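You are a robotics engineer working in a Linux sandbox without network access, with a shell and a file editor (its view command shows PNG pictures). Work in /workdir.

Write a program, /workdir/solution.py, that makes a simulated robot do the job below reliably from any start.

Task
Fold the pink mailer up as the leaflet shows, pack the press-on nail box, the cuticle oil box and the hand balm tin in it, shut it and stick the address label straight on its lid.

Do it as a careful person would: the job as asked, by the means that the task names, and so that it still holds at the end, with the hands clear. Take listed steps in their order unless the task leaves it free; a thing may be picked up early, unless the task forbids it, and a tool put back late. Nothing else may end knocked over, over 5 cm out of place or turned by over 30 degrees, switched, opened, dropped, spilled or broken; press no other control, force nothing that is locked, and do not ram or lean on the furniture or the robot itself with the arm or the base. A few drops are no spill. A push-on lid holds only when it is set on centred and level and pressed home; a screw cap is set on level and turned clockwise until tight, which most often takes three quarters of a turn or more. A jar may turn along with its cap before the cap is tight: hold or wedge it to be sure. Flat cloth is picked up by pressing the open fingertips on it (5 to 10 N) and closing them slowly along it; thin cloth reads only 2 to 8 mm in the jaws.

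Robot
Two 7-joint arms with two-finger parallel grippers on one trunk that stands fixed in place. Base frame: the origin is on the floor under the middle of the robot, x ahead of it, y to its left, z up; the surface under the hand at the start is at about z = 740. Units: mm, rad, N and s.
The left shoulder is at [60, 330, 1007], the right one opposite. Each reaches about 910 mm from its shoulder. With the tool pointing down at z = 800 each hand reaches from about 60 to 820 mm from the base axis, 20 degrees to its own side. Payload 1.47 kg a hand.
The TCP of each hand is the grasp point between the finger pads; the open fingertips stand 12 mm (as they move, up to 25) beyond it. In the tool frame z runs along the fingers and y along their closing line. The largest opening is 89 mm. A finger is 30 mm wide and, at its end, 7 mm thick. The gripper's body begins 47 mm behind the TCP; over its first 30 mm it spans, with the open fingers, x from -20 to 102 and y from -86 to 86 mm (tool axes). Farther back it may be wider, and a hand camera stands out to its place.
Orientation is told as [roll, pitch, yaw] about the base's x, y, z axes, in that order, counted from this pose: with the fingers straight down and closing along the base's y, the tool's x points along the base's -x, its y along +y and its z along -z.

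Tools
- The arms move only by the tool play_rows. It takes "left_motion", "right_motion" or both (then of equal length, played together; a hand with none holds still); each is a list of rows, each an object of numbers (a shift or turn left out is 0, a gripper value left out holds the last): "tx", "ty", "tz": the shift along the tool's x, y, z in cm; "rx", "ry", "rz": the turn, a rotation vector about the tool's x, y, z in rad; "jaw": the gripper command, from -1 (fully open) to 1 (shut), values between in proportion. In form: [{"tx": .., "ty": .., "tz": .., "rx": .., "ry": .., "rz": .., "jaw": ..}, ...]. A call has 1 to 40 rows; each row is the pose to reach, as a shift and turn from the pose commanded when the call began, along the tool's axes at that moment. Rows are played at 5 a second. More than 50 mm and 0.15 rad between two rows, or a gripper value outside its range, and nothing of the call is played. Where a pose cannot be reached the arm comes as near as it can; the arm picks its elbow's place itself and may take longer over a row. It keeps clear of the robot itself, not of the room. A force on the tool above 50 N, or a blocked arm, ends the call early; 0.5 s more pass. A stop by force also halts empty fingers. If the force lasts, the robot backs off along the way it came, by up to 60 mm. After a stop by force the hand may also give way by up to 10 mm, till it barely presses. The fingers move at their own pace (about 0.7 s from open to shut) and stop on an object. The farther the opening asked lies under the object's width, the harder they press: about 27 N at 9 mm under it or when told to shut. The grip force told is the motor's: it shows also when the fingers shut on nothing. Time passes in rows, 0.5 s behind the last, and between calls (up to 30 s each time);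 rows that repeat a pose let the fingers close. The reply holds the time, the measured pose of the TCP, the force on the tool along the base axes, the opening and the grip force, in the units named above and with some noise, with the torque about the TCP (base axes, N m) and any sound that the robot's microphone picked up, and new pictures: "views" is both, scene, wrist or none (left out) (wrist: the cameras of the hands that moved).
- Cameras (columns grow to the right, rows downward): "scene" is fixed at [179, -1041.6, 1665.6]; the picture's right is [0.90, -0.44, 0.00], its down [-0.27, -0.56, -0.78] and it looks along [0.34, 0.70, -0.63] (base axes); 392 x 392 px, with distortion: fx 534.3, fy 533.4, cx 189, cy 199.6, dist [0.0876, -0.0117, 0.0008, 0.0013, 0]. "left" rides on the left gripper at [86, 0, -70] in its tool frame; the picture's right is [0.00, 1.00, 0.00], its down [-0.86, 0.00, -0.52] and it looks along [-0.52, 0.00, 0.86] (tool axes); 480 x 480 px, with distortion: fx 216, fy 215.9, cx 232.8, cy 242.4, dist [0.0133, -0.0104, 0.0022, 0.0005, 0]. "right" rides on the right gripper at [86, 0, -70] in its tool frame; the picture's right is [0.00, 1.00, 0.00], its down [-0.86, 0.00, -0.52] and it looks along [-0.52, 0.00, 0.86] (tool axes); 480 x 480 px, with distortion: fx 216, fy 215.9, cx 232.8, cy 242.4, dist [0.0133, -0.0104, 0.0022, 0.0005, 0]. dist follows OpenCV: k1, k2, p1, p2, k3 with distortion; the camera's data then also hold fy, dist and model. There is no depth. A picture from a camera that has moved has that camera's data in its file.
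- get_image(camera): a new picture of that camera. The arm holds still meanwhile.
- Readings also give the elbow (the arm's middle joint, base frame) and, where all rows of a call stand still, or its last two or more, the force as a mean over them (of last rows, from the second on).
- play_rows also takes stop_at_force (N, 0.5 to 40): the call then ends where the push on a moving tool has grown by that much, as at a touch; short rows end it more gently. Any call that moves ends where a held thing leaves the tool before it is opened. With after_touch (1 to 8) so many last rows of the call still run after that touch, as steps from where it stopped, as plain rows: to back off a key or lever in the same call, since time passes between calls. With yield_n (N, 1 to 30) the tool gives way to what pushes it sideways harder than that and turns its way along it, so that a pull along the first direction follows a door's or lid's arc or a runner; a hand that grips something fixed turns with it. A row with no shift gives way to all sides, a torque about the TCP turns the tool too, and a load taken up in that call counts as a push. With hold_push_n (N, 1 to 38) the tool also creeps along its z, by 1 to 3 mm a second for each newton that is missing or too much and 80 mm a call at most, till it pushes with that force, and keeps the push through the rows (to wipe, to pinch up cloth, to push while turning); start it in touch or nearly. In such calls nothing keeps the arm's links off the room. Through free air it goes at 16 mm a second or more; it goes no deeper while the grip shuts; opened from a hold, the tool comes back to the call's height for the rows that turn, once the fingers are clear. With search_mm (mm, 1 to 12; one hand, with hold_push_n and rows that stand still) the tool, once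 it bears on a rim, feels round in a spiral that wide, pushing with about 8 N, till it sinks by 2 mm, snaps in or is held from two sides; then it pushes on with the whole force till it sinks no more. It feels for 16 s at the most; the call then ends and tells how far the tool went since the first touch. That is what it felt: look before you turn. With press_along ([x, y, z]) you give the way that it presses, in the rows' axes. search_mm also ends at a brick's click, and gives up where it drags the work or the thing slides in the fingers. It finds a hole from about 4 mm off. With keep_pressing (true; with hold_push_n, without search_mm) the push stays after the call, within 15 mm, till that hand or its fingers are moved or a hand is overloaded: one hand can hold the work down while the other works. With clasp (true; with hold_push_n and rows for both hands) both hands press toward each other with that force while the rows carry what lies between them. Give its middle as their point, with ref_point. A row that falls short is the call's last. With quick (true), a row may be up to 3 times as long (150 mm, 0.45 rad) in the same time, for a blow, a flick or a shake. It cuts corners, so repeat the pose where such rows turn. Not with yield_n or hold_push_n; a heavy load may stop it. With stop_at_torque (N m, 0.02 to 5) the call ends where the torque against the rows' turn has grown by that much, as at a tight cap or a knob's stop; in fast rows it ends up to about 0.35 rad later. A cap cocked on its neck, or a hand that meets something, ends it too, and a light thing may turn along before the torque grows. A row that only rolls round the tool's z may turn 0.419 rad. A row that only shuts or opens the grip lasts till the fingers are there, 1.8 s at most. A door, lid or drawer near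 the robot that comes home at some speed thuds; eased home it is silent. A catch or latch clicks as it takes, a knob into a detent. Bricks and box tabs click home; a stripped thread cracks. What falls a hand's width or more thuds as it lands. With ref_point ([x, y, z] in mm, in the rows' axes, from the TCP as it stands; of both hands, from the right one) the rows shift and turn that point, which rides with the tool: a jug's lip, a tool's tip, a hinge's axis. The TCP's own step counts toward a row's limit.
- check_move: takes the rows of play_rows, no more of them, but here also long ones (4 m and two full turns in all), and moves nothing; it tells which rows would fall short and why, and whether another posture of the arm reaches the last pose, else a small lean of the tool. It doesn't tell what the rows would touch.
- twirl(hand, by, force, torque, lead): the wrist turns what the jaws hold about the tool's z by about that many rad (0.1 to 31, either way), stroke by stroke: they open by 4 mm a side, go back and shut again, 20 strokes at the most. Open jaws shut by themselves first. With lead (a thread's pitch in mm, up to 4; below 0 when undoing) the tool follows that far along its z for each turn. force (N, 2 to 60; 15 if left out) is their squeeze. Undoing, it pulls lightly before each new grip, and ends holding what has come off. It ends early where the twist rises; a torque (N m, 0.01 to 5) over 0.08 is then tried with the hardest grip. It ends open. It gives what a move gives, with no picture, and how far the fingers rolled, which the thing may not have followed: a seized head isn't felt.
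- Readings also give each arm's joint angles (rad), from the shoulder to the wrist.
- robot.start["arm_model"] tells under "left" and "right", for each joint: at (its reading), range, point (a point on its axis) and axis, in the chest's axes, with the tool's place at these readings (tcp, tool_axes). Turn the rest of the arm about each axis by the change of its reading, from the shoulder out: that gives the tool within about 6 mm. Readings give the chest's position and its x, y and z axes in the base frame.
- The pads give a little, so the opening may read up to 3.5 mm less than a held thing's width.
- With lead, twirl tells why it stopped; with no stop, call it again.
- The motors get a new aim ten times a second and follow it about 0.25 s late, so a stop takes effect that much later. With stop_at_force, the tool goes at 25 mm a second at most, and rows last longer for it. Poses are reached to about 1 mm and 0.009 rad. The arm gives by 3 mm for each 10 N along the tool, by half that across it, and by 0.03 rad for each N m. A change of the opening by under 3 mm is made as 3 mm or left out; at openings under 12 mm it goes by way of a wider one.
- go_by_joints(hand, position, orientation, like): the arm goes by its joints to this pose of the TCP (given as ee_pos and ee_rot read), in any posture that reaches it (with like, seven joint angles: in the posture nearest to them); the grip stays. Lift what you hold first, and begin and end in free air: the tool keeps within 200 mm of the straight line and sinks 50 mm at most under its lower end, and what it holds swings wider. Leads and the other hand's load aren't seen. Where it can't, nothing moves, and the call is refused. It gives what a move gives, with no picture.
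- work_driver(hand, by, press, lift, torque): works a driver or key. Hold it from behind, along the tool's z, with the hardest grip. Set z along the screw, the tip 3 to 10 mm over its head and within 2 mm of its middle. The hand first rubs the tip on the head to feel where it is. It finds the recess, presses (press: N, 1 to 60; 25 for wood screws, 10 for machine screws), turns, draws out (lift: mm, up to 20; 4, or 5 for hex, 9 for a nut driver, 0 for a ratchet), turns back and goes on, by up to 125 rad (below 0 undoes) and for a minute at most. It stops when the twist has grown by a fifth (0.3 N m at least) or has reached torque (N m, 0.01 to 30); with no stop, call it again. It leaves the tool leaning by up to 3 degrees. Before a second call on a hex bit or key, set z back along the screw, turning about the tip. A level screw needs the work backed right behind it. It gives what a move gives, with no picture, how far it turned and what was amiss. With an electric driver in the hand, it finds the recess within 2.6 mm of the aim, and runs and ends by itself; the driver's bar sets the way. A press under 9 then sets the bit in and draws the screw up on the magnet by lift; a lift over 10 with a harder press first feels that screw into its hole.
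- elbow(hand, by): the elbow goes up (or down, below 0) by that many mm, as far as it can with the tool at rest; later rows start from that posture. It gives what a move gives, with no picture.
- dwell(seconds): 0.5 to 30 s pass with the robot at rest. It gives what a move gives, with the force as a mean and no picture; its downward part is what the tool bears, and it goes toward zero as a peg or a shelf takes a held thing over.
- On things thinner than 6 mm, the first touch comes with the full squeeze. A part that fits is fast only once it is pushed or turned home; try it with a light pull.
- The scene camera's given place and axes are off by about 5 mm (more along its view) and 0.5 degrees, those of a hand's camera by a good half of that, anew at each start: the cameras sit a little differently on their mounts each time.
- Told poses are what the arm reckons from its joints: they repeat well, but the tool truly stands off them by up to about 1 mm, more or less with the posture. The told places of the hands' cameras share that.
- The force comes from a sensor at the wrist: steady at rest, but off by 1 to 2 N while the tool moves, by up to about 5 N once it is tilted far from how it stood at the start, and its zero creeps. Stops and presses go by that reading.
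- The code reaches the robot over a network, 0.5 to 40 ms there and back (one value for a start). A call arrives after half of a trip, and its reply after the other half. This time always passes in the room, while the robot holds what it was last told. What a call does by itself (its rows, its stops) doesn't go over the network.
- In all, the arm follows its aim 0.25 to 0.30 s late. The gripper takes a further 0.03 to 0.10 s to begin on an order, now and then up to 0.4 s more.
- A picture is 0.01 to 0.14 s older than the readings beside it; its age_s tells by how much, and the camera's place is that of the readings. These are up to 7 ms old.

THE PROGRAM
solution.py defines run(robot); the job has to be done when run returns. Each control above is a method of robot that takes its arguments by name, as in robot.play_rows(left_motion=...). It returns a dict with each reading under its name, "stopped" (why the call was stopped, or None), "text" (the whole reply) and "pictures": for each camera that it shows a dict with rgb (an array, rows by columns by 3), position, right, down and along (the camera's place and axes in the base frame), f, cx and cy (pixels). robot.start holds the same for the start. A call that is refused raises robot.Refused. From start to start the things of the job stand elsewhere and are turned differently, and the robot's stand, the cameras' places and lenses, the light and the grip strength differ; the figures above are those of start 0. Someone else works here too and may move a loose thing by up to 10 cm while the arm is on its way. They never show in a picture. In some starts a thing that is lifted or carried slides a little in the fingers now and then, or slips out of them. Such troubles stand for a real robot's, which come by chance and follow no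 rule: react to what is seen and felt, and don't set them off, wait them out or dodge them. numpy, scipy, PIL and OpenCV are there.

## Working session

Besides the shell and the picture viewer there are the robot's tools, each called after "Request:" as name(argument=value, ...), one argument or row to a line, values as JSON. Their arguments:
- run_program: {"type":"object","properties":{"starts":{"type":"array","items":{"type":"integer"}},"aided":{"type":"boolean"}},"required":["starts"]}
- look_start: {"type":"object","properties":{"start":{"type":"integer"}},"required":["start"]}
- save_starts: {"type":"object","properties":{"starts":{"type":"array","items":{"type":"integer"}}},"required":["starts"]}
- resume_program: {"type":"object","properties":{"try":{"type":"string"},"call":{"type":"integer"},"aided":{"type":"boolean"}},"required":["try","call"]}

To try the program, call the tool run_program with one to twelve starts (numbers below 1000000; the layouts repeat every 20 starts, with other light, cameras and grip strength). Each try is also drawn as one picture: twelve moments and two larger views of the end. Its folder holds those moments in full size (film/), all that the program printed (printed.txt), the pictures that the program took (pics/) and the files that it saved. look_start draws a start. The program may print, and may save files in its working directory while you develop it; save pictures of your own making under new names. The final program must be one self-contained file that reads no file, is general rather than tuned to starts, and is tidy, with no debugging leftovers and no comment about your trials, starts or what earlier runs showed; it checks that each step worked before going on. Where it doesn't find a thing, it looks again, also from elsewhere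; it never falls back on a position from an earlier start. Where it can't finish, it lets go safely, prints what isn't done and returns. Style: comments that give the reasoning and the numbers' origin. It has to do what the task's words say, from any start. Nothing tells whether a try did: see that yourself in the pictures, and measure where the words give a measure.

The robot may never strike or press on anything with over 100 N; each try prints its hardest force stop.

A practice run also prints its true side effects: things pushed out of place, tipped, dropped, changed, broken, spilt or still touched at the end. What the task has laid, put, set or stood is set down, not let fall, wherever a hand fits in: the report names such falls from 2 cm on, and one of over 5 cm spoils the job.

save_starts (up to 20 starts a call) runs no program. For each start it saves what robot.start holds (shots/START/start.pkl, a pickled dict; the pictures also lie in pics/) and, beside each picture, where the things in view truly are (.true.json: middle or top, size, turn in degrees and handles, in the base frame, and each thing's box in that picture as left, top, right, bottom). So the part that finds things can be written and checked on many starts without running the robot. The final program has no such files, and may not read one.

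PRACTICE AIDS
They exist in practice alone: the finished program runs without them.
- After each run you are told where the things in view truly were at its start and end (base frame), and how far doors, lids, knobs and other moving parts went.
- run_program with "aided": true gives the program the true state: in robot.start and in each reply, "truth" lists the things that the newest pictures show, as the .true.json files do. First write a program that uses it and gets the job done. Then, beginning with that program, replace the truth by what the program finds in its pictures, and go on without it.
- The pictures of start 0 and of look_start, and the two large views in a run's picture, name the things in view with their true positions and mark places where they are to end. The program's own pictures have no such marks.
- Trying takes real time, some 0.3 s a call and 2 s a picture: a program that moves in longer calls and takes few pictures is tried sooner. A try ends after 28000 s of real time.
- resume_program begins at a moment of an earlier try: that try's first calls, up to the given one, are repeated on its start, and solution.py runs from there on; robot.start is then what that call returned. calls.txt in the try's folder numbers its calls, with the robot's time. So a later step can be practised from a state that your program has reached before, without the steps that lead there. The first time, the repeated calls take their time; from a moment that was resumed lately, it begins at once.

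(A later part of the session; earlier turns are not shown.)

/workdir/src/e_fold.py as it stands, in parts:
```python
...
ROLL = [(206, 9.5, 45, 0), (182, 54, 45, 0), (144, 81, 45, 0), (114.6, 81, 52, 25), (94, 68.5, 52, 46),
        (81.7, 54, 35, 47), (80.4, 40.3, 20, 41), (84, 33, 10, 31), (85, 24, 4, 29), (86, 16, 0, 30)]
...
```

Request:
run_program(
  starts=[21,23,30,33,36,22,25,28],
  aided=true,
)

```text
start 21: the program ran to its end; ended at 449 s after 265 calls; force stops 0; side effects: none; picture: runs/068_start21/film.png
truly, at the start (base frame, mm): pink mailer middle [591.0, -167.0, 741.0], turned -109.0 degrees; press-on nail box middle [573.0, 176.0, 748.0], turned 54.0 degrees; pink mailer inside top [595.0, -168.0, 743.0], turned -109.0 degrees; cuticle oil box middle [668.0, 158.0, 750.0], turned -67.0 degrees; hand balm tin middle [765.0, 102.0, 749.0], turned -95.0 degrees; address label middle [614.0, -435.0, 815.0], turned -96.0 degrees; pink mailer right front ear middle [469.0, -252.0, 741.0], turned to -0.0 degrees (shut 90.0, open 0.0); pink mailer front wall middle [508.0, -137.0, 741.0], turned to 0.0 degrees (shut 90.0, open 0.0); pink mailer right outer wall middle [549.0, -287.0, 741.0], turned to -0.0 degrees (shut 90.0, open 0.0); pink mailer right wall top middle [538.0, -318.0, 741.0], turned to 0.0 degrees (shut 90.0, open 0.0); pink mailer right inner wall middle [527.0, -349.0, 741.0], turned to 0.0 degrees (shut 90.0, open 0.0); pink mailer right back ear middle [634.0, -310.0, 741.0], turned to 0.0 degrees (shut 90.0, open 0.0); pink mailer left front ear middle [549.0, -23.0, 741.0], turned to -0.0 degrees (shut 90.0, open 0.0); pink mailer back wall middle [675.0, -196.0, 741.0], turned to -0.0 degrees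 (shut 90.0, open 0.0); pink mailer left outer wall middle [634.0, -46.0, 741.0], turned to -0.0 degrees (shut 90.0, open 0.0); label feeder middle [664.0, -440.0, 777.0], turned -96.0 degrees
truly, at the end (base frame, mm): pink mailer middle [505.0, -154.0, 741.0], turned -88.0 degrees; press-on nail box middle [506.0, -109.0, 751.0], turned 0.0 degrees; pink mailer inside top [509.0, -153.0, 743.0], turned -88.0 degrees; cuticle oil box middle [507.0, -148.0, 753.0], turned -180.0 degrees; hand balm tin middle [503.0, -198.0, 752.0], turned -68.0 degrees; address label middle [614.0, -435.0, 815.0], turned -96.0 degrees; pink mailer right lid wing middle [565.0, -260.0, 859.0], turned to -0.1 degrees (shut 90.0, open 0.0); pink mailer left lid wing middle [558.0, -43.0, 859.0], turned to -1.0 degrees (shut 90.0, open 0.0); pink mailer right wall top middle [508.0, -249.0, 801.0], turned to 86.7 degrees (shut 90.0, open 0.0); pink mailer left wall top middle [501.0, -58.0, 801.0], turned to 85.9 degrees (shut 90.0, open 0.0); label feeder middle [664.0, -440.0, 777.0], turned -96.0 degrees; pink mailer right outer wall middle [508.0, -252.0, 771.0], turned to 89.5 degrees (shut 90.0, open 0.0); pink mailer left front ear middle [469.0, -60.0, 770.0], turned to 89.5 degrees (shut 90.0, open 0.0); pink mailer left inner wall middle [501.0, -62.0, 772.0], turned to 93.4 degrees (shut 90.0, open 0.0); pink mailer tuck flap middle [556.0, -152.0, 941.0], turned to 0.7 degrees (shut 90.0, open 0.0); pink mailer left back ear middle [534.0, -57.0, 770.0], turned to 89.5 degrees (shut 90.0, open 0.0)
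truly, parts that move: pink mailer right front ear turns from 90 (shut) to 0 (open) degrees: -0 at the start, -0 to 90.8 on the way, 89.5 at the end; pink mailer front wall turns from 90 (shut) to 0 (open) degrees: 0 at the start, -20.1 to 92.7 on the way, 90.1 at the end; pink mailer right outer wall turns from 90 (shut) to 0 (open) degrees: -0 at the start, -0 to 90.4 on the way, 89.5 at the end; pink mailer right wall top turns from 90 (shut) to 0 (open) degrees: 0 at the start, 0 to 99.3 on the way, 86.7 at the end; pink mailer right inner wall turns from 90 (shut) to 0 (open) degrees: 0 at the start, 0 to 101.4 on the way, 92.6 at the end; pink mailer right back ear turns from 90 (shut) to 0 (open) degrees: 0 at the start, 0 to 90.7 on the way, 89.5 at the end; pink mailer left front ear turns from 90 (shut) to 0 (open) degrees: -0 at the start, -0 to 90.1 on the way, 89.5 at the end; pink mailer back wall turns from 90 (shut) to 0 (open) degrees: -0 at the start, -1 to 138 on the way, 89.5 at the end
TROUBLE in 8 call 216
Could not pack the goods: the hand balm tin was not found.
TROUBLE in 8 call 237
Could not pack the goods: the hand balm tin was not found.
TROUBLE in 8 call 258
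Could not pack the goods: the hand balm tin was not found.
Not done: pack the goods, fold the lid's flaps, shut the lid, lay the label on, press the label down.
END

start 23: the program ran to its end; ended at 558 s after 285 calls; force stops 0; side effects: none; picture: runs/068_start23/film.png
truly, at the start (base frame, mm): pink mailer middle [553.0, 10.0, 741.0], turned -81.0 degrees; press-on nail box middle [516.0, 360.0, 748.0], turned -118.0 degrees; pink mailer inside top [557.0, 11.0, 743.0], turned -81.0 degrees; cuticle oil box middle [615.0, 373.0, 750.0], turned -75.0 degrees; hand balm tin middle [713.0, 283.0, 749.0], turned -83.0 degrees; address label middle [553.0, -314.0, 815.0], turned -61.0 degrees; pink mailer right front ear middle [486.0, -123.0, 741.0], turned to -0.0 degrees (shut 90.0, open 0.0); pink mailer front wall middle [466.0, -3.0, 741.0], turned to 0.0 degrees (shut 90.0, open 0.0); pink mailer right outer wall middle [573.0, -116.0, 741.0], turned to -0.0 degrees (shut 90.0, open 0.0); pink mailer right wall top middle [578.0, -148.0, 741.0], turned to 0.0 degrees (shut 90.0, open 0.0); pink mailer right inner wall middle [583.0, -180.0, 741.0], turned to 0.0 degrees (shut 90.0, open 0.0); pink mailer left front ear middle [448.0, 116.0, 741.0], turned to -0.0 degrees (shut 90.0, open 0.0); pink mailer right back ear middle [658.0, -96.0, 741.0], turned to 0.0 degrees (shut 90.0, open 0.0); pink mailer back wall middle [640.0, 24.0, 741.0], turned to -0.0 degrees (shut 90.0, open 0.0); pink mailer left outer wall middle [533.0, 137.0, 741.0], turned to -0.0 degrees (shut 90.0, open 0.0); label feeder middle [598.0, -290.0, 777.0], turned -61.0 degrees
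truly, at the end (base frame, mm): pink mailer middle [458.0, -41.0, 741.0], turned -90.0 degrees; address label middle [459.0, -60.0, 800.0], turned -90.0 degrees; pink mailer right wall top middle [457.0, -137.0, 801.0], turned to 87.5 degrees (shut 90.0, open 0.0); pink mailer left wall top middle [459.0, 54.0, 801.0], turned to 87.8 degrees (shut 90.0, open 0.0); label feeder middle [597.0, -289.0, 777.0], turned -62.0 degrees; pink mailer right outer wall middle [457.0, -140.0, 771.0], turned to 89.5 degrees (shut 90.0, open 0.0); pink mailer left outer wall middle [459.0, 57.0, 771.0], turned to 89.5 degrees (shut 90.0, open 0.0); pink mailer right inner wall middle [457.0, -133.0, 772.0], turned to 91.8 degrees (shut 90.0, open 0.0); pink mailer left lid wing middle [459.0, 45.0, 776.0], turned to 91.5 degrees (shut 90.0, open 0.0); pink mailer left inner wall middle [459.0, 50.0, 772.0], turned to 91.5 degrees (shut 90.0, open 0.0); pink mailer right lid wing middle [458.0, -123.0, 777.0], turned to 103.2 degrees (shut 90.0, open 0.0); pink mailer lid middle [459.0, -41.0, 798.0], turned to 91.5 degrees (shut 90.0, open 0.0); pink mailer front wall middle [399.0, -41.0, 771.0], turned to 89.4 degrees (shut 90.0, open 0.0); pink mailer tuck flap middle [402.0, -41.0, 770.0], turned to 88.1 degrees (shut 90.0, open 0.0); pink mailer back wall middle [517.0, -42.0, 771.0], turned to 90.9 degrees (shut 90.0, open 0.0)
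truly, parts that move: pink mailer right front ear turns from 90 (shut) to 0 (open) degrees: -0 at the start, -0 to 93.7 on the way, 89.5 at the end; pink mailer front wall turns from 90 (shut) to 0 (open) degrees: 0 at the start, -14.8 to 94 on the way, 89.4 at the end; pink mailer right outer wall turns from 90 (shut) to 0 (open) degrees: -0 at the start, -0 to 90.5 on the way, 89.5 at the end; pink mailer right wall top turns from 90 (shut) to 0 (open) degrees: 0 at the start, 0 to 99.2 on the way, 87.5 at the end; pink mailer right inner wall turns from 90 (shut) to 0 (open) degrees: 0 at the start, 0 to 99.3 on the way, 91.8 at the end; pink mailer left front ear turns from 90 (shut) to 0 (open) degrees: -0 at the start, -0 to 90.1 on the way, 89.5 at the end; pink mailer right back ear turns from 90 (shut) to 0 (open) degrees: 0 at the start, 0 to 93.3 on the way, 89.5 at the end; pink mailer back wall turns from 90 (shut) to 0 (open) degrees: -0 at the start, -0.2 to 114.2 on the way, 90.9 at the end
END

start 30: the program ran to its end; ended at 325 s after 189 calls; force stops 0; side effects: none; picture: runs/068_start30/film.png
truly, at the start (base frame, mm): pink mailer middle [592.0, -117.0, 741.0], turned -112.0 degrees; press-on nail box middle [588.0, 176.0, 748.0], turned -103.0 degrees; pink mailer inside top [596.0, -119.0, 743.0], turned -112.0 degrees; cuticle oil box middle [664.0, 184.0, 750.0], turned -82.0 degrees; hand balm tin middle [737.0, 144.0, 749.0], turned -86.0 degrees; address label middle [656.0, -427.0, 815.0], turned -103.0 degrees; pink mailer right front ear middle [466.0, -197.0, 741.0], turned to -0.0 degrees (shut 90.0, open 0.0); pink mailer right wall top middle [532.0, -266.0, 741.0], turned to 0.0 degrees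 (shut 90.0, open 0.0); pink mailer right inner wall middle [520.0, -296.0, 741.0], turned to 0.0 degrees (shut 90.0, open 0.0); pink mailer right outer wall middle [544.0, -236.0, 741.0], turned to -0.0 degrees (shut 90.0, open 0.0); pink mailer front wall middle [510.0, -84.0, 741.0], turned to 0.0 degrees (shut 90.0, open 0.0); pink mailer right back ear middle [627.0, -262.0, 741.0], turned to 0.0 degrees (shut 90.0, open 0.0); pink mailer left front ear middle [557.0, 28.0, 741.0], turned to -0.0 degrees (shut 90.0, open 0.0); pink mailer back wall middle [674.0, -150.0, 741.0], turned to -0.0 degrees (shut 90.0, open 0.0); pink mailer left inner wall middle [664.0, 62.0, 741.0], turned to 0.0 degrees (shut 90.0, open 0.0); pink mailer left wall top middle [652.0, 32.0, 741.0], turned to 0.0 degrees (shut 90.0, open 0.0)
truly, at the end (base frame, mm): pink mailer middle [512.0, -111.0, 741.0], turned -88.0 degrees; press-on nail box middle [588.0, 176.0, 748.0], turned -103.0 degrees; pink mailer inside top [516.0, -111.0, 743.0], turned -88.0 degrees; cuticle oil box middle [664.0, 184.0, 750.0], turned -82.0 degrees; hand balm tin middle [737.0, 144.0, 749.0], turned -86.0 degrees; address label middle [656.0, -427.0, 815.0], turned -103.0 degrees; pink mailer left wall top middle [508.0, 25.0, 790.0], turned to 36.2 degrees (shut 90.0, open 0.0); pink mailer left inner wall middle [508.0, 0.0, 806.0], turned to 67.6 degrees (shut 90.0, open 0.0); pink mailer right lid wing middle [619.0, -217.0, 850.0], turned to -0.2 degrees (shut 90.0, open 0.0); pink mailer left lid wing middle [613.0, 1.0, 850.0], turned to 0.1 degrees (shut 90.0, open 0.0); pink mailer right inner wall middle [517.0, -304.0, 742.0], turned to 0.0 degrees (shut 90.0, open 0.0); pink mailer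 right wall top middle [517.0, -272.0, 742.0], turned to 0.0 degrees (shut 90.0, open 0.0); pink mailer left outer wall middle [508.0, 6.0, 764.0], turned to 50.0 degrees (shut 90.0, open 0.0); pink mailer right front ear middle [441.0, -211.0, 777.0], turned to 82.8 degrees (shut 90.0, open 0.0); pink mailer left front ear middle [436.0, -15.0, 777.0], turned to 83.6 degrees (shut 90.0, open 0.0); pink mailer right back ear middle [562.0, -208.0, 778.0], turned to 82.7 degrees (shut 90.0, open 0.0)
truly, parts that move: pink mailer right front ear turns from 90 (shut) to 0 (open) degrees: -0 at the start, -0 to 90.9 on the way, 82.8 at the end; pink mailer right wall top turns from 90 (shut) to 0 (open) degrees: 0 at the start, 0 to 0 on the way, 0 at the end; pink mailer right inner wall turns from 90 (shut) to 0 (open) degrees: 0 at the start, 0 to 0 on the way, 0 at the end; pink mailer right outer wall turns from 90 (shut) to 0 (open) degrees: -0 at the start, -0 to 0.9 on the way, 0 at the end; pink mailer front wall turns from 90 (shut) to 0 (open) degrees: 0 at the start, -22.2 to 92.3 on the way, 25.4 at the end; pink mailer right back ear turns from 90 (shut) to 0 (open) degrees: 0 at the start, 0 to 90.9 on the way, 82.7 at the end; pink mailer left front ear turns from 90 (shut) to 0 (open) degrees: -0 at the start, -0 to 89.6 on the way, 83.6 at the end; pink mailer back wall turns from 90 (shut) to 0 (open) degrees: -0 at the start, -1.1 to 137.7 on the way, 65.6 at the end
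TROUBLE in 5 call 140
Could not roll the left side wall: the left wall did not lock.
Could not fold the left ears in: the mailer does not look as it should.
TROUBLE in 3 call 170
Could not fold the left ears in: the front wall could not be gripped.
TROUBLE in 3 call 183
Could not fold the left ears in: the front wall does not stand up.
Not done: fold the left ears in, fold the right ears in, roll the left side wall, roll the right side wall, set the tray in place, pack the goods, fold the lid's flaps, shut the lid, lay the label on, press the label down.
END

start 33: the program ran to its end; ended at 552 s after 288 calls; force stops 0; side effects: none; picture: runs/068_start33/film.png
truly, at the start (base frame, mm): pink mailer middle [567.0, 63.0, 741.0], turned -85.0 degrees; press-on nail box middle [496.0, 374.0, 748.0], turned 151.0 degrees; pink mailer inside top [571.0, 63.0, 743.0], turned -85.0 degrees; cuticle oil box middle [612.0, 409.0, 750.0], turned -74.0 degrees; hand balm tin middle [716.0, 350.0, 749.0], turned -83.0 degrees; address label middle [544.0, -252.0, 815.0], turned -71.0 degrees; pink mailer right front ear middle [491.0, -66.0, 741.0], turned to -0.0 degrees (shut 90.0, open 0.0); pink mailer front wall middle [479.0, 55.0, 741.0], turned to 0.0 degrees (shut 90.0, open 0.0); pink mailer right outer wall middle [578.0, -65.0, 741.0], turned to -0.0 degrees (shut 90.0, open 0.0); pink mailer right wall top middle [581.0, -97.0, 741.0], turned to 0.0 degrees (shut 90.0, open 0.0); pink mailer right inner wall middle [584.0, -130.0, 741.0], turned to 0.0 degrees (shut 90.0, open 0.0); label feeder middle [592.0, -236.0, 777.0], turned -71.0 degrees; pink mailer left inner wall middle [550.0, 255.0, 741.0], turned to 0.0 degrees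 (shut 90.0, open 0.0); pink mailer right back ear middle [664.0, -50.0, 741.0], turned to 0.0 degrees (shut 90.0, open 0.0); pink mailer left wall top middle [552.0, 223.0, 741.0], turned to 0.0 degrees (shut 90.0, open 0.0); pink mailer left front ear middle [469.0, 176.0, 741.0], turned to -0.0 degrees (shut 90.0, open 0.0)
truly, at the end (base frame, mm): pink mailer middle [452.0, 20.0, 741.0], turned -89.0 degrees; address label middle [452.0, 0.0, 800.0], turned -89.0 degrees; pink mailer right wall top middle [453.0, -75.0, 801.0], turned to 87.4 degrees (shut 90.0, open 0.0); label feeder middle [592.0, -236.0, 777.0], turned -71.0 degrees; pink mailer left wall top middle [451.0, 116.0, 801.0], turned to 89.3 degrees (shut 90.0, open 0.0); pink mailer right outer wall middle [453.0, -78.0, 771.0], turned to 89.5 degrees (shut 90.0, open 0.0); pink mailer left outer wall middle [451.0, 119.0, 771.0], turned to 89.5 degrees (shut 90.0, open 0.0); pink mailer right lid wing middle [454.0, -66.0, 776.0], turned to 91.3 degrees (shut 90.0, open 0.0); pink mailer right inner wall middle [453.0, -71.0, 772.0], turned to 91.9 degrees (shut 90.0, open 0.0); pink mailer left inner wall middle [451.0, 112.0, 772.0], turned to 90.1 degrees (shut 90.0, open 0.0); pink mailer left lid wing middle [452.0, 102.0, 777.0], turned to 103.2 degrees (shut 90.0, open 0.0); pink mailer lid middle [453.0, 20.0, 798.0], turned to 91.4 degrees (shut 90.0, open 0.0); pink mailer front wall middle [393.0, 20.0, 771.0], turned to 89.4 degrees (shut 90.0, open 0.0); pink mailer tuck flap middle [396.0, 20.0, 770.0], turned to 88.1 degrees (shut 90.0, open 0.0); pink mailer back wall middle [511.0, 21.0, 771.0], turned to 90.9 degrees (shut 90.0, open 0.0)
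truly, parts that move: pink mailer right front ear turns from 90 (shut) to 0 (open) degrees: -0 at the start, -0 to 92.7 on the way, 89.5 at the end; pink mailer front wall turns from 90 (shut) to 0 (open) degrees: 0 at the start, -17.7 to 92.8 on the way, 89.4 at the end; pink mailer right outer wall turns from 90 (shut) to 0 (open) degrees: -0 at the start, -0 to 90.5 on the way, 89.5 at the end; pink mailer right wall top turns from 90 (shut) to 0 (open) degrees: 0 at the start, 0 to 98.9 on the way, 87.4 at the end; pink mailer right inner wall turns from 90 (shut) to 0 (open) degrees: 0 at the start, 0 to 100.6 on the way, 91.9 at the end; pink mailer left inner wall turns from 90 (shut) to 0 (open) degrees: 0 at the start, 0 to 98.8 on the way, 90.1 at the end; pink mailer right back ear turns from 90 (shut) to 0 (open) degrees: 0 at the start, 0 to 92.2 on the way, 89.5 at the end; pink mailer left wall top turns from 90 (shut) to 0 (open) degrees: 0 at the start, 0 to 103 on the way, 89.3 at the end
END

start 36: the program ran to its end; ended at 257 s after 165 calls; force stops 1, the hardest at 57 N; side effects: none; picture: runs/068_start36/film.png
truly, at the start (base frame, mm): pink mailer middle [496.0, 41.0, 741.0], turned -95.0 degrees; press-on nail box middle [462.0, 344.0, 748.0], turned 173.0 degrees; pink mailer inside top [500.0, 40.0, 743.0], turned -95.0 degrees; cuticle oil box middle [575.0, 414.0, 750.0], turned -143.0 degrees; hand balm tin middle [626.0, 315.0, 749.0], turned -91.0 degrees; address label middle [517.0, -253.0, 815.0], turned -77.0 degrees; pink mailer right outer wall middle [483.0, -87.0, 741.0], turned to -0.0 degrees (shut 90.0, open 0.0); pink mailer right front ear middle [397.0, -71.0, 741.0], turned to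 -0.0 degrees (shut 90.0, open 0.0); pink mailer right wall top middle [480.0, -119.0, 741.0], turned to 0.0 degrees (shut 90.0, open 0.0); pink mailer front wall middle [408.0, 49.0, 741.0], turned to 0.0 degrees (shut 90.0, open 0.0); pink mailer right inner wall middle [477.0, -151.0, 741.0], turned to 0.0 degrees (shut 90.0, open 0.0); pink mailer right back ear middle [571.0, -88.0, 741.0], turned to 0.0 degrees (shut 90.0, open 0.0); pink mailer back wall middle [584.0, 32.0, 741.0], turned to -0.0 degrees (shut 90.0, open 0.0); label feeder middle [567.0, -242.0, 777.0], turned -77.0 degrees; pink mailer right lid wing middle [661.0, -84.0, 741.0], turned to 0.0 degrees (shut 90.0, open 0.0); pink mailer left outer wall middle [508.0, 168.0, 741.0], turned to -0.0 degrees (shut 90.0, open 0.0)
truly, at the end (base frame, mm): pink mailer middle [403.0, -42.0, 742.0], turned -91.0 degrees; press-on nail box middle [462.0, 346.0, 748.0], turned 171.0 degrees; pink mailer inside top [407.0, -42.0, 743.0], turned -91.0 degrees; cuticle oil box middle [575.0, 414.0, 750.0], turned -143.0 degrees; hand balm tin middle [626.0, 315.0, 749.0], turned -91.0 degrees; address label middle [517.0, -253.0, 815.0], turned -77.0 degrees; pink mailer left inner wall middle [405.0, 133.0, 798.0], turned to 1.1 degrees (shut 90.0, open 0.0); pink mailer left wall top middle [405.0, 107.0, 778.0], turned to 1.0 degrees (shut 90.0, open 0.0); pink mailer left lid wing middle [502.0, 65.0, 852.0], turned to 0.4 degrees (shut 90.0, open 0.0); pink mailer right lid wing middle [499.0, -152.0, 852.0], turned to -0.1 degrees (shut 90.0, open 0.0); pink mailer right inner wall middle [400.0, -235.0, 742.0], turned to 0.1 degrees (shut 90.0, open 0.0); pink mailer right wall top middle [400.0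, -203.0, 742.0], turned to 0.3 degrees (shut 90.0, open 0.0); pink mailer left front ear middle [340.0, 57.0, 779.0], turned to 83.1 degrees (shut 90.0, open 0.0); pink mailer left outer wall middle [404.0, 80.0, 759.0], turned to 35.6 degrees (shut 90.0, open 0.0); pink mailer right front ear middle [337.0, -138.0, 780.0], turned to 84.5 degrees (shut 90.0, open 0.0); pink mailer left back ear middle [449.0, 56.0, 777.0], turned to 82.3 degrees (shut 90.0, open 0.0)
truly, parts that move: pink mailer right outer wall turns from 90 (shut) to 0 (open) degrees: -0 at the start, -0.1 to 5.5 on the way, -0 at the end; pink mailer right front ear turns from 90 (shut) to 0 (open) degrees: -0 at the start, -0 to 96.8 on the way, 84.5 at the end; pink mailer right wall top turns from 90 (shut) to 0 (open) degrees: 0 at the start, 0 to 0.3 on the way, 0.3 at the end; pink mailer front wall turns from 90 (shut) to 0 (open) degrees: 0 at the start, -20.3 to 92.1 on the way, 39.5 at the end; pink mailer right inner wall turns from 90 (shut) to 0 (open) degrees: 0 at the start, 0 to 0.1 on the way, 0.1 at the end; pink mailer right back ear turns from 90 (shut) to 0 (open) degrees: 0 at the start, -0.2 to 96.9 on the way, 83.6 at the end; pink mailer back wall turns from 90 (shut) to 0 (open) degrees: -0 at the start, -0.1 to 115.5 on the way, 68.4 at the end; pink mailer right lid wing turns from 90 (shut) to 0 (open) degrees: 0 at the start, -0.1 to 0.6 on the way, -0.1 at the end
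TROUBLE in 5 call 120
Could not roll the left side wall: a move was stopped: stopped in row 19 (left hand): the force on the tool passed its limit at 57 N (the readings are from after the stop); the commanded pose is now the measured one.
TROUBLE in 3 call 137
Could not fold the left ears in: the front wall does not stand up.
TROUBLE in 3 call 148
Could not fold the left ears in: the front wall does not stand up.
TROUBLE in 3 call 159
Could not fold the left ears in: the front wall does not stand up.
Not done: fold the left ears in, fold the right ears in, roll the left side wall, roll the right side wall, set the tray in place, pack the goods, fold the lid's flaps, shut the lid, lay the label on, press the label down.
END

start 22: the program ran to its end; ended at 545 s after 293 calls; force stops 0; side effects: none; picture: runs/068_start22/film.png
truly, at the start (base frame, mm): pink mailer middle [489.0, -63.0, 741.0], turned -96.0 degrees; press-on nail box middle [468.0, 258.0, 748.0], turned -52.0 degrees; pink mailer inside top [493.0, -63.0, 743.0], turned -96.0 degrees; cuticle oil box middle [557.0, 268.0, 750.0], turned -105.0 degrees; hand balm tin middle [640.0, 169.0, 749.0], turned -104.0 degrees; address label middle [481.0, -393.0, 815.0], turned -83.0 degrees; pink mailer right front ear middle [390.0, -174.0, 741.0], turned to -0.0 degrees (shut 90.0, open 0.0); pink mailer right outer wall middle [477.0, -190.0, 741.0], turned to -0.0 degrees (shut 90.0, open 0.0); pink mailer right wall top middle [473.0, -223.0, 741.0], turned to 0.0 degrees (shut 90.0, open 0.0); pink mailer right inner wall middle [470.0, -255.0, 741.0], turned to 0.0 degrees (shut 90.0, open 0.0); pink mailer front wall middle [402.0, -54.0, 741.0], turned to 0.0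 degrees (shut 90.0, open 0.0); pink mailer right back ear middle [564.0, -192.0, 741.0], turned to 0.0 degrees (shut 90.0, open 0.0); pink mailer left inner wall middle [509.0, 130.0, 741.0], turned to 0.0 degrees (shut 90.0, open 0.0); pink mailer left front ear middle [415.0, 67.0, 741.0], turned to -0.0 degrees (shut 90.0, open 0.0); pink mailer left wall top middle [506.0, 97.0, 741.0], turned to 0.0 degrees (shut 90.0, open 0.0); label feeder middle [531.0, -387.0, 777.0], turned -83.0 degrees
truly, at the end (base frame, mm): pink mailer middle [425.0, -79.0, 741.0], turned -90.0 degrees; address label middle [427.0, -99.0, 801.0], turned -90.0 degrees; label feeder middle [531.0, -387.0, 777.0], turned -83.0 degrees; pink mailer right wall top middle [426.0, -174.0, 801.0], turned to 88.9 degrees (shut 90.0, open 0.0); pink mailer left wall top middle [425.0, 17.0, 801.0], turned to 85.0 degrees (shut 90.0, open 0.0); pink mailer right outer wall middle [426.0, -177.0, 771.0], turned to 89.5 degrees (shut 90.0, open 0.0); pink mailer left outer wall middle [425.0, 20.0, 771.0], turned to 89.5 degrees (shut 90.0, open 0.0); pink mailer right inner wall middle [426.0, -170.0, 772.0], turned to 90.4 degrees (shut 90.0, open 0.0); pink mailer right lid wing middle [426.0, -161.0, 777.0], turned to 103.2 degrees (shut 90.0, open 0.0); pink mailer left inner wall middle [425.0, 13.0, 772.0], turned to 94.3 degrees (shut 90.0, open 0.0); pink mailer left lid wing middle [426.0, 8.0, 776.0], turned to 91.7 degrees (shut 90.0, open 0.0); pink mailer lid middle [426.0, -79.0, 798.0], turned to 91.4 degrees (shut 90.0, open 0.0); pink mailer front wall middle [366.0, -79.0, 771.0], turned to 89.4 degrees (shut 90.0, open 0.0); pink mailer tuck flap middle [369.0, -79.0, 770.0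], turned to 88.1 degrees (shut 90.0, open 0.0); pink mailer back wall middle [484.0, -78.0, 771.0], turned to 90.9 degrees (shut 90.0, open 0.0)
truly, parts that move: pink mailer right front ear turns from 90 (shut) to 0 (open) degrees: -0 at the start, -0 to 90.9 on the way, 89.5 at the end; pink mailer right outer wall turns from 90 (shut) to 0 (open) degrees: -0 at the start, -0 to 90.4 on the way, 89.5 at the end; pink mailer right wall top turns from 90 (shut) to 0 (open) degrees: 0 at the start, 0 to 99.4 on the way, 88.9 at the end; pink mailer right inner wall turns from 90 (shut) to 0 (open) degrees: 0 at the start, 0 to 101.2 on the way, 90.4 at the end; pink mailer front wall turns from 90 (shut) to 0 (open) degrees: 0 at the start, -21.8 to 92.3 on the way, 89.4 at the end; pink mailer right back ear turns from 90 (shut) to 0 (open) degrees: 0 at the start, 0 to 90.7 on the way, 89.5 at the end; pink mailer left inner wall turns from 90 (shut) to 0 (open) degrees: 0 at the start, 0 to 106.3 on the way, 94.3 at the end; pink mailer left front ear turns from 90 (shut) to 0 (open) degrees: -0 at the start, -0 to 90.1 on the way, 89.5 at the end
END

start 25: the program ran to its end; ended at 261 s after 169 calls; force stops 1, the hardest at 56 N; side effects: none; picture: runs/068_start25/film.png
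truly, at the start (base frame, mm): pink mailer middle [541.0, 91.0, 741.0], turned -83.0 degrees; press-on nail box middle [512.0, 423.0, 748.0], turned 52.0 degrees; pink mailer inside top [545.0, 91.0, 743.0], turned -83.0 degrees; cuticle oil box middle [616.0, 423.0, 750.0], turned 5.0 degrees; hand balm tin middle [719.0, 356.0, 749.0], turned -84.0 degrees; address label middle [590.0, -250.0, 815.0], turned -82.0 degrees; pink mailer right outer wall middle [555.0, -36.0, 741.0], turned to -0.0 degrees (shut 90.0, open 0.0); pink mailer right wall top middle [559.0, -69.0, 741.0], turned to 0.0 degrees (shut 90.0, open 0.0); pink mailer right front ear middle [468.0, -39.0, 741.0], turned to -0.0 degrees (shut 90.0, open 0.0); pink mailer right inner wall middle [563.0, -101.0, 741.0], turned to 0.0 degrees (shut 90.0, open 0.0); pink mailer right back ear middle [641.0, -20.0, 741.0], turned to 0.0 degrees (shut 90.0, open 0.0); pink mailer front wall middle [453.0, 81.0, 741.0], turned to 0.0 degrees (shut 90.0, open 0.0); pink mailer back wall middle [629.0, 101.0, 741.0], turned to -0.0 degrees (shut 90.0, open 0.0); pink mailer left inner wall middle [519.0, 283.0, 741.0], turned to 0.0 degrees (shut 90.0, open 0.0); pink mailer left wall top middle [523.0, 251.0, 741.0], turned to 0.0 degrees (shut 90.0, open 0.0); pink mailer right lid wing middle [729.0, 3.0, 741.0], turned to 0.0 degrees (shut 90.0, open 0.0)
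truly, at the end (base frame, mm): pink mailer middle [473.0, -43.0, 741.0], turned -87.0 degrees; press-on nail box middle [512.0, 423.0, 748.0], turned 52.0 degrees; pink mailer inside top [477.0, -43.0, 743.0], turned -87.0 degrees; cuticle oil box middle [616.0, 423.0, 750.0], turned 5.0 degrees; hand balm tin middle [719.0, 356.0, 749.0], turned -84.0 degrees; address label middle [590.0, -250.0, 815.0], turned -82.0 degrees; pink mailer left inner wall middle [465.0, 128.0, 801.0], turned to 0.9 degrees (shut 90.0, open 0.0); pink mailer left wall top middle [466.0, 104.0, 780.0], turned to 3.7 degrees (shut 90.0, open 0.0); pink mailer right lid wing middle [579.0, -147.0, 851.0], turned to -0.2 degrees (shut 90.0, open 0.0); pink mailer left lid wing middle [569.0, 70.0, 851.0], turned to 0.1 degrees (shut 90.0, open 0.0); pink mailer right inner wall middle [482.0, -236.0, 742.0], turned to 0.0 degrees (shut 90.0, open 0.0); pink mailer right wall top middle [480.0, -204.0, 742.0], turned to 0.1 degrees (shut 90.0, open 0.0); pink mailer left outer wall middle [467.0, 78.0, 760.0], turned to 37.4 degrees (shut 90.0, open 0.0); pink mailer right front ear middle [405.0, -144.0, 777.0], turned to 84.5 degrees (shut 90.0, open 0.0); pink mailer left front ear middle [396.0, 51.0, 777.0], turned to 83.6 degrees (shut 90.0, open 0.0); pink mailer right back ear middle [524.0, -140.0, 778.0], turned to 82.3 degrees (shut 90.0, open 0.0)
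truly, parts that move: pink mailer right outer wall turns from 90 (shut) to 0 (open) degrees: -0 at the start, -0 to 0.8 on the way, -0 at the end; pink mailer right wall top turns from 90 (shut) to 0 (open) degrees: 0 at the start, 0 to 0.1 on the way, 0.1 at the end; pink mailer right front ear turns from 90 (shut) to 0 (open) degrees: -0 at the start, -0 to 91.3 on the way, 84.5 at the end; pink mailer right inner wall turns from 90 (shut) to 0 (open) degrees: 0 at the start, 0 to 0 on the way, 0 at the end; pink mailer right back ear turns from 90 (shut) to 0 (open) degrees: 0 at the start, 0 to 91.4 on the way, 82.3 at the end; pink mailer front wall turns from 90 (shut) to 0 (open) degrees: 0 at the start, -18.2 to 94.3 on the way, 26.3 at the end; pink mailer back wall turns from 90 (shut) to 0 (open) degrees: -0 at the start, -0.7 to 114.1 on the way, 66.8 at the end; pink mailer left inner wall turns from 90 (shut) to 0 (open) degrees: 0 at the start, 0 to 8.1 on the way, 0.9 at the end
TROUBLE in 5 call 119
Could not roll the left side wall: a move was stopped: stopped in row 21 (left hand): the force on the tool passed its limit at 56 N (the readings are from after the stop); the commanded pose is now the measured one.
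TROUBLE in 3 call 139
Could not fold the left ears in: the front wall could not be gripped.
TROUBLE in 3 call 152
Could not fold the left ears in: the front wall does not stand up.
TROUBLE in 3 call 163
Could not fold the left ears in: the front wall does not stand up.
Not done: fold the left ears in, fold the right ears in, roll the left side wall, roll the right side wall, set the tray in place, pack the goods, fold the lid's flaps, shut the lid, lay the label on, press the label down.
END

start 28: the program ran to its end; ended at 532 s after 279 calls; force stops 0; side effects: none; picture: runs/068_start28/film.png
truly, at the start (base frame, mm): pink mailer middle [502.0, -87.0, 741.0], turned -93.0 degrees; press-on nail box middle [469.0, 211.0, 748.0], turned -91.0 degrees; pink mailer inside top [506.0, -87.0, 743.0], turned -93.0 degrees; cuticle oil box middle [577.0, 215.0, 750.0], turned -66.0 degrees; hand balm tin middle [638.0, 133.0, 749.0], turned -90.0 degrees; address label middle [537.0, -437.0, 815.0], turned -92.0 degrees; pink mailer right front ear middle [409.0, -203.0, 741.0], turned to -0.0 degrees (shut 90.0, open 0.0); pink mailer right outer wall middle [496.0, -214.0, 741.0], turned to -0.0 degrees (shut 90.0, open 0.0); pink mailer right wall top middle [494.0, -247.0, 741.0], turned to 0.0 degrees (shut 90.0, open 0.0); pink mailer right inner wall middle [492.0, -279.0, 741.0], turned to 0.0 degrees (shut 90.0, open 0.0); pink mailer front wall middle [414.0, -82.0, 741.0], turned to 0.0 degrees (shut 90.0, open 0.0); pink mailer right back ear middle [583.0, -212.0, 741.0], turned to 0.0 degrees (shut 90.0, open 0.0); pink mailer left inner wall middle [512.0, 106.0, 741.0], turned to 0.0 degrees (shut 90.0, open 0.0);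 pink mailer left wall top middle [510.0, 74.0, 741.0], turned to 0.0 degrees (shut 90.0, open 0.0); pink mailer left front ear middle [421.0, 39.0, 741.0], turned to -0.0 degrees (shut 90.0, open 0.0); pink mailer left outer wall middle [509.0, 41.0, 741.0], turned to -0.0 degrees (shut 90.0, open 0.0)
truly, at the end (base frame, mm): pink mailer middle [465.0, -121.0, 741.0], turned -88.0 degrees; address label middle [467.0, -142.0, 800.0], turned -89.0 degrees; label feeder middle [588.0, -438.0, 777.0], turned -92.0 degrees; pink mailer right wall top middle [468.0, -216.0, 801.0], turned to 88.5 degrees (shut 90.0, open 0.0); pink mailer left wall top middle [463.0, -25.0, 801.0], turned to 85.8 degrees (shut 90.0, open 0.0); pink mailer right outer wall middle [468.0, -219.0, 771.0], turned to 89.5 degrees (shut 90.0, open 0.0); pink mailer left outer wall middle [463.0, -22.0, 771.0], turned to 89.5 degrees (shut 90.0, open 0.0); pink mailer right inner wall middle [468.0, -212.0, 772.0], turned to 90.8 degrees (shut 90.0, open 0.0); pink mailer left inner wall middle [463.0, -29.0, 772.0], turned to 93.5 degrees (shut 90.0, open 0.0); pink mailer left lid wing middle [463.0, -34.0, 776.0], turned to 91.7 degrees (shut 90.0, open 0.0); pink mailer right lid wing middle [468.0, -203.0, 777.0], turned to 103.2 degrees (shut 90.0, open 0.0); pink mailer lid middle [466.0, -121.0, 798.0], turned to 91.4 degrees (shut 90.0, open 0.0); pink mailer front wall middle [406.0, -122.0, 771.0], turned to 89.4 degrees (shut 90.0, open 0.0); pink mailer tuck flap middle [409.0, -122.0, 770.0], turned to 88.1 degrees (shut 90.0, open 0.0); pink mailer back wall middle [524.0, -119.0, 771.0], turned to 90.9 degrees (shut 90.0, open 0.0)
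truly, parts that move: pink mailer right front ear turns from 90 (shut) to 0 (open) degrees: -0 at the start, -0 to 90.9 on the way, 89.5 at the end; pink mailer right outer wall turns from 90 (shut) to 0 (open) degrees: -0 at the start, -0 to 90.4 on the way, 89.5 at the end; pink mailer right wall top turns from 90 (shut) to 0 (open) degrees: 0 at the start, 0 to 98.9 on the way, 88.5 at the end; pink mailer right inner wall turns from 90 (shut) to 0 (open) degrees: 0 at the start, 0 to 100.9 on the way, 90.8 at the end; pink mailer front wall turns from 90 (shut) to 0 (open) degrees: 0 at the start, -18.4 to 92.3 on the way, 89.4 at the end; pink mailer right back ear turns from 90 (shut) to 0 (open) degrees: 0 at the start, 0 to 90.7 on the way, 89.5 at the end; pink mailer left inner wall turns from 90 (shut) to 0 (open) degrees: 0 at the start, 0 to 102.8 on the way, 93.5 at the end; pink mailer left wall top turns from 90 (shut) to 0 (open) degrees: 0 at the start, 0 to 99.2 on the way, 85.8 at the end
END
```

```bash
cd /workdir
for s in 30 36 25; do echo "######## $s"; python3 lc.py 068_$s "==== STEP 5" 34 | sed -E 's/ q\[[^]]*\]//g; s/ hand=.*//' | grep -v "inspect/" | awk '/TROUBLE/{exit} {print}' | cut -c1-190 | tail -n +7; done; for s in 21 22 23 28 33; do echo "## $s"; python3 lc.py 068_$s "==== STEP 5" 40 | sed -E 's/ q\[[^]]*\]//g' | grep "push=38\|l36" | cut -c1-190; done
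```

```text
######## 30
#105 square_walls:1004 t=184.7  r7   |r[512 -212 787] F[-1 0 0] w2.9/25 T BW=88 (494 -116 742 -90 0)
#106 square_walls:1005 t=186.3  r5   |r[526 -211 797] F[-1 1 0] w2.9/25 T BW=73 (495 -116 742 -90 0)
#107 square_walls:1006/grip t=187.8  r4   |r[527 -212 797] F[0 0 0] w26.0/0 T BW=68 FW=90 RBE=83
#108 square_walls:1007 t=190.4  r6   |r[498 -212 793] F[0 0 0] w3.2/25 T BW=67 FW=89 RBE=89 RFE=89 (494 -116 742 -90 0)
#109 square_walls:1009 t=194.4  r17 push=38  |l[437 -76 799] F[3 0 0] w3.6/26 |r[498 -209 770] F[-6 -4 28] w3.2/25 T BW=90 FW=92 RBE=90 RFE=90 (494 -115 742 -90 0)
#110 ease:284 t=195.2  r1   |r[496 -211 770] F[0 0 9] w3.2/25 T (493 -116 742 -90 0)
#111 let_go:844/grip t=196.7  l4   |l[435 -76 799] F[0 1 0] w24.8/0 T (493 -116 741 -90 0)
#112 let_go:845 t=198.5  l2   |l[436 -53 865] F[0 1 0] w24.8/0
FIT pink mailer agree 417 like 0.98 [0.98, 0.99] x=494.2 y=-114.2 yaw=-90.3 back=90.5 lid=2.7 front=88.0 ERR [ 1.2  1.8 -0.3]
#118 roll_side:1039/fly t=209.6  l7   |l[480 165 848] F[0 1 0] w0.0/23
#119 roll_side:1040 t=211.1  l5r5   |l[480 109 767] F[0 2 0] w0.0/22 T LIW=7 LOW=8 LWT=8 (492 -117 742 -90 1)
#120 roll_side:1044 t=219.1  l37   |l[480 -28 781] F[0 0 2] w30.4/1 T FW=91 LBE=90 LFE=90 LIW=87 LOW=89 LWT=72 (492 -117 741 -90 0)
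#121 roll_side:1048 t=222.4  l13   |l[480 -24 779] F[-1 0 1] w36.4/1 T FW=92 LBE=89 LIW=98 LWT=64 RBE=91 RFE=91 (493 -118 741 -90 0)
#122 roll_side:1048 t=225.8  l13   |l[480 -19 779] F[0 0 1] w36.4/0 T LBE=90 LIW=103 LWT=61 RBE=90 RFE=90 (493 -115 741 -90 0)
#123 roll_side:1049 t=228.3  l6   |l[480 -20 836] F[0 0 1] w0.0/22 T LBE=87 LFE=88 LIW=69 LOW=51 LWT=41 RBE=89 RFE=89
#124 roll_side:1050/press t=230.1  l6 push=15 keepFalse  |l[479 -20 826] F[-5 6 15] w0.0/21 |r[496 -210 769] F[0 1 6] w3.2/25 T LBE=88 LIW=77 LOW=49 LWT=45
#125 roll_side:1051 t=231.7  l3   |l[480 -19 847] F[0 0 0] w36.0/0 T LBE=87 LIW=63 LOW=48 LWT=38
#126 roll_side:1054 t=233.6  l7   |l[480 94 865] F[0 1 0] w46.0/0
#127 roll_side:1044 t=239.5  l26   |l[480 -28 782] F[0 0 2] w30.0/0 T LBE=89 LFE=90 LIW=103 LOW=88 LWT=55 RBE=90 RFE=90 (493 -116 741 -90 0)
#128 roll_side:1048 t=243.1  l13   |l[480 -24 778] F[-1 0 1] w36.4/0 T LBE=90 LOW=89 LWT=58 (493 -117 741 -90 0)
#129 roll_side:1048 t=246.6  l13   |l[480 -19 779] F[0 0 1] w36.4/0 T LIW=106 LWT=57 RBE=89 RFE=89 (493 -114 741 -90 0)
#130 roll_side:1049 t=249.2  l6   |l[479 -19 835] F[0 1 0] w0.0/22 T LBE=87 LFE=88 LIW=71 LOW=51 LWT=39 (493 -114 742 -90 0)
#131 roll_side:1050/press t=250.9  l6 push=15 keepFalse  |l[479 -20 825] F[-4 6 15] w0.0/22 T LBE=89 LFE=89 LIW=79 LOW=49 LWT=42 (493 -114 741 -90 0)
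#132 roll_side:1051 t=252.4  l3   |l[480 -18 848] F[0 0 0] w36.0/0 T LBE=87 LFE=88 LIW=69 LWT=38 (493 -114 742 -90 0)
######## 36
#105 square_walls:1004 t=188.5  r7   |r[414 -122 786] F[-2 3 0] w3.2/23 T BW=88 RBE=90
#106 square_walls:1005 t=190.1  r5   |r[427 -122 796] F[-2 2 0] w3.2/23 T BW=72
#107 square_walls:1006/grip t=191.6  r4   |r[428 -122 796] F[0 0 0] w26.0/0 T BW=68 RBE=84 (398 -25 742 -90 0)
#108 square_walls:1007 t=194.2  r6   |r[400 -122 792] F[-1 1 1] w3.2/23 T RBE=88 RFE=88 (399 -25 742 -90 0)
#109 square_walls:1009 t=198.2  r17 push=38  |r[398 -118 768] F[-6 -4 33] w3.2/23 T BW=92 FW=92 RBE=91 RFE=91 (398 -24 742 -90 0)
#110 ease:284 t=198.9  r1   |r[398 -120 769] F[1 2 8] w3.2/23 T BW=91 FW=91 RBE=89 RFE=89 (398 -25 742 -90 0)
#111 let_go:844/grip t=200.5  l4   |l[339 14 798] F[1 0 0] w24.8/0 T (398 -25 741 -90 0)
#112 let_go:845 t=201.4  l2   |l[339 38 864] F[1 0 0] w24.8/0
FIT pink mailer agree 570 like 0.99 [0.98, 0.99] x=397.5 y=-27.3 yaw=-90.4 back=90.8 lid=3.5 front=88.1 ERR [-0.5 -2.3 -0.4]
#118 roll_side:1039/fly t=211.7  l7   |l[384 252 847] F[1 0 0] w0.0/21
#119 roll_side:1040 t=213.3  l5r5   |l[383 196 766] F[1 0 -1] w0.0/21 |r[397 -122 768] F[-2 -2 11] w3.2/23 T LIW=6 LOW=10 LWT=7 RBE=90 RFE=90 (398 -27 743 -91 1)
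#120 roll_side:1044 t=217.6  l37  !! stopped in row 19 (left hand): the force on the tool passed its limit at 57 N (the readings are from after the stop) |l[394 101 830] F[0 5 -1] w60.8/0 |r
######## 25
#104 square_walls:1004 t=184.4  r7   |r[464 -131 786] F[0 0 0] w2.7/25 T BW=89 (447 -35 742 -90 0)
#105 square_walls:1005 t=185.9  r5   |r[478 -131 796] F[0 0 0] w2.7/25 T BW=73 (448 -35 742 -90 0)
#106 square_walls:1006/grip t=187.5  r4   |r[478 -131 796] F[0 0 0] w25.8/0 T BW=69 RBE=82
#107 square_walls:1007 t=189.6  r6   |r[450 -132 792] F[1 0 0] w3.1/25 T RBE=89 RFE=88 (447 -36 742 -90 0)
#108 square_walls:1009 t=193.6  r17 push=38  |l[388 4 798] F[3 -2 0] w3.7/25 |r[448 -128 768] F[-6 -5 33] w3.1/25 T BW=92 FW=92 RBE=91 RFE=91 (446 -34 742 -89 0)
#109 ease:284 t=194.3  r1   |r[448 -130 768] F[2 1 10] w3.1/24 T RBE=90 RFE=90 (446 -35 742 -90 0)
#110 let_go:844/grip t=195.9  l4   |l[387 4 798] F[0 -1 0] w24.8/0
#111 let_go:845 t=196.8  l2   |l[387 28 864] F[-1 -1 1] w24.8/0
FIT pink mailer agree 549 like 0.99 [0.99, 0.99] x=444.4 y=-34.9 yaw=-89.1 back=90.6 lid=3.0 front=87.9 ERR [-0.6  0.1 -0.1]
#117 roll_side:1039/fly t=207.0  l7   |l[424 243 847] F[-1 -2 1] w0.0/19 T (445 -35 741 -89 0)
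#118 roll_side:1040 t=208.6  l5r5   |l[426 188 766] F[-1 -1 0] w0.0/19 |r[447 -131 768] F[-1 -2 11] w3.1/26 T LIW=8 LOW=7 LWT=9 (445 -36 743 -89 1)
#119 roll_side:1044 t=213.2  l37  !! stopped in row 21 (left hand): the force on the tool passed its limit at 56 N (the readings are from after the stop) |l[437 84 828] F[-2 -1 2] w65.3/0 |r
## 21
#109 square_walls:1009 t=212.2  r17 push=38  |r[500 -218 768] F[-6 -3 32] w3.2/25 T BW=92 FW=92 RBE=91 RFE=91 (498 -124 742 -89 0)
## 22
#111 square_walls:1009 t=204.0  r17 push=38  |l[391 -38 799] F[5 0 -1] w3.6/26 |r[451 -173 770] F[-4 -2 26] w3.2/25 T BW=90 FW=92 RBE=91 RFE=91 (448 -78 742 -89 0)
## 23
#108 square_walls:1009 t=203.8  r17 push=38  |l[388 16 799] F[3 -1 2] w3.1/25 |r[447 -117 768] F[-6 -5 33] w3.1/25 T BW=91 FW=92 RBE=91 RFE=91 (445 -23 741 -89 0)
## 28
#110 square_walls:1009 t=204.7  r17 push=38  |l[393 -60 799] F[3 1 1] w3.6/25 |r[455 -192 768] F[-5 -4 27] w3.1/25 T BW=91 FW=92 RBE=91 RFE=91 (451 -98 742 -89 0)
## 33
#109 square_walls:1009 t=197.8  r17 push=38  |r[450 -53 768] F[-7 -8 34] w3.0/25 T BW=92 FW=91 RBE=91 RFE=92 (446 41 742 -89 0)
```

```bash
cd /workdir && for s in 36 25 30 21 22 23 28 33; do echo "## $s"; python3 lc.py 068_$s "==== STEP 5" 40 | grep -A1 "l5r5" | head -2 | sed -E 's/!! stopped.*stop\)//' | cut -c1-260; done; grep -n "#120\b" -A2 runs/068_start36/log.txt | cut -c1-400; grep "^120\|^119" runs/068_start36/calls.txt | cut -c1-300
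```

```text
## 36
#119 roll_side:1040 t=213.3  l5r5   |l[383 196 766] F[1 0 -1] w0.0/21 q[-98 88 70 151 -71 46 -144] |r[397 -122 768] F[-2 -2 11] w3.2/23 q[-50 45 78 141 -68 49 -100] T LIW=6 LOW=10 LWT=7 RBE=90 RFE=90 (398 -27 743 -91 1)
#120 roll_side:1044 t=217.6  l37   |l[394 101 830] F[0 5 -1] w60.8/0 q[-84 91 74 150 -72 35 -131] |r[402 -136 769] F[1 -7 2] w4.8/24 q[-54 45 79 142 -68 48 -102] T LBE=88 LFE=88 LOW=68 LWT=2 RBE=97 RFE=96 ROW=3 (405 -46 747 -92 3)
## 25
#118 roll_side:1040 t=208.6  l5r5   |l[426 188 766] F[-1 -1 0] w0.0/19 q[-88 83 70 144 -65 39 -144] |r[447 -131 768] F[-1 -2 11] w3.1/26 q[-47 47 74 133 -67 51 -107] T LIW=8 LOW=7 LWT=9 (445 -36 743 -89 1)
#119 roll_side:1044 t=213.2  l37   |l[437 84 828] F[-2 -1 2] w65.3/0 q[-71 79 77 142 -67 30 -126] |r[453 -147 769] F[-1 -3 6] w3.1/25 q[-49 47 74 133 -67 51 -109] T LBE=88 LFE=88 LIW=6 LOW=68 LWT=10 RFE=91 (451 -53 742 -89 0)
## 30
#119 roll_side:1040 t=211.1  l5r5   |l[480 109 767] F[0 2 0] w0.0/22 q[-62 70 67 134 -47 23 -148] T LIW=7 LOW=8 LWT=8 (492 -117 742 -90 1)
#120 roll_side:1044 t=219.1  l37   |l[480 -28 781] F[0 0 2] w30.4/1 q[-6 45 53 106 -45 53 -111] T FW=91 LBE=90 LFE=90 LIW=87 LOW=89 LWT=72 (492 -117 741 -90 0)
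## 21
#119 roll_side:1040 t=228.9  l5r5   |l[480 100 767] F[0 1 2] w0.0/23 q[-60 70 66 134 -48 21 -145] |r[498 -220 769] F[-2 -1 11] w3.2/25 q[-52 38 65 131 -56 42 -127] T LIW=7 LOW=9 LWT=8 (497 -125 742 -90 1)
#120 roll_side:1044 t=236.8  l37   |l[480 -37 782] F[0 -1 2] w29.5/1 q[-4 46 53 105 -46 53 -110] |r[498 -220 769] F[1 0 8] w2.8/25 q[-51 38 65 131 -56 42 -127] T LBE=90 LFE=90 LIW=58 LOW=90 LWT=99 (497 -125 741 -90 0)
## 22
#121 roll_side:1040 t=220.7  l5r5   |l[433 144 767] F[1 0 -2] w0.0/21 q[-81 89 71 141 -73 40 -135] T LIW=7 LOW=9 LWT=8 (447 -80 743 -89 1)
#122 roll_side:1044 t=228.7  l37   |l[433 7 782] F[0 -1 2] w29.5/1 q[-27 62 78 118 -69 67 -96] T FW=91 LBE=90 LFE=90 LIW=57 LOW=90 LWT=99 RFE=91 (447 -80 741 -90 0)
## 23
#118 roll_side:1040 t=221.6  l5r5   |l[430 198 767] F[1 0 -1] w0.0/22 q[-88 82 71 143 -61 40 -149] T LIW=6 LOW=11 LWT=6 (445 -24 743 -90 1)
#119 roll_side:1044 t=230.1  l37   |l[432 61 786] F[0 3 8] w36.8/5 q[-35 50 75 126 -62 57 -102] |r[446 -121 768] F[1 -3 12] w3.6/26 q[-43 46 72 132 -65 50 -107] T LBE=90 LFE=90 LIW=4 LLW=4 LOW=90 LWT=97 RBE=93 RFE=94 (444 -29 741 -89 0)
## 28
#120 roll_side:1040 t=221.1  l5r5   |l[435 124 767] F[-1 1 0] w0.0/23 q[-76 87 71 140 -74 37 -133] T BW=90 LIW=6 LOW=9 LWT=7 (449 -99 743 -89 1)
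#121 roll_side:1044 t=229.1  l37   |l[435 -14 782] F[0 0 2] w29.1/1 q[-22 61 76 114 -67 67 -96] |r[452 -194 769] F[-1 0 7] w3.1/25 q[-52 31 67 139 -53 37 -123] T FW=91 LBE=90 LFE=90 LIW=56 LOW=90 LWT=99 (450 -99 741 -90 0)
## 33
#119 roll_side:1040 t=213.4  l5r5   |l[430 264 767] F[0 0 0] w0.0/19 q[-97 81 73 142 -54 46 -160] |r[449 -56 768] F[0 -1 12] w3.0/25 q[-29 46 67 125 -63 50 -102] T LIW=6 LOW=10 LWT=7 (445 39 742 -89 1)
#120 roll_side:1044 t=221.9  l37   |l[433 126 785] F[0 1 8] w36.9/4 q[-47 43 76 134 -58 51 -110] |r[449 -57 768] F[1 -4 12] w3.4/25 q[-29 46 67 125 -62 51 -103] T LBE=90 LFE=90 LIW=4 LLW=2 LOW=89 LWT=98 RBE=92 RFE=93 (443 35 741 -88 0)
330:#120 roll_left_side:1078/roll_side:1044 t=217.6  l37  !! stopped in row 19 (left hand): the force on the tool passed its limit at 57 N (the readings are from after the stop); the commanded pose is now the measured one
331-      l [394 101 830] F[ 0  5 -1] w60.8/0 q[ -84   91   74  150  -72   35 -131] r [ 402 -136  769] F[ 1 -7  2] w4.8/24 q[ -54   45   79  142  -68   48 -102]
332-      T (405 -46 747 -92 3) LBE=88 LFE=88 LOW=68 LWT=2 RBE=97 RFE=96 ROW=3
119 213.3 s play_rows
120 217.6 s play_rows
```

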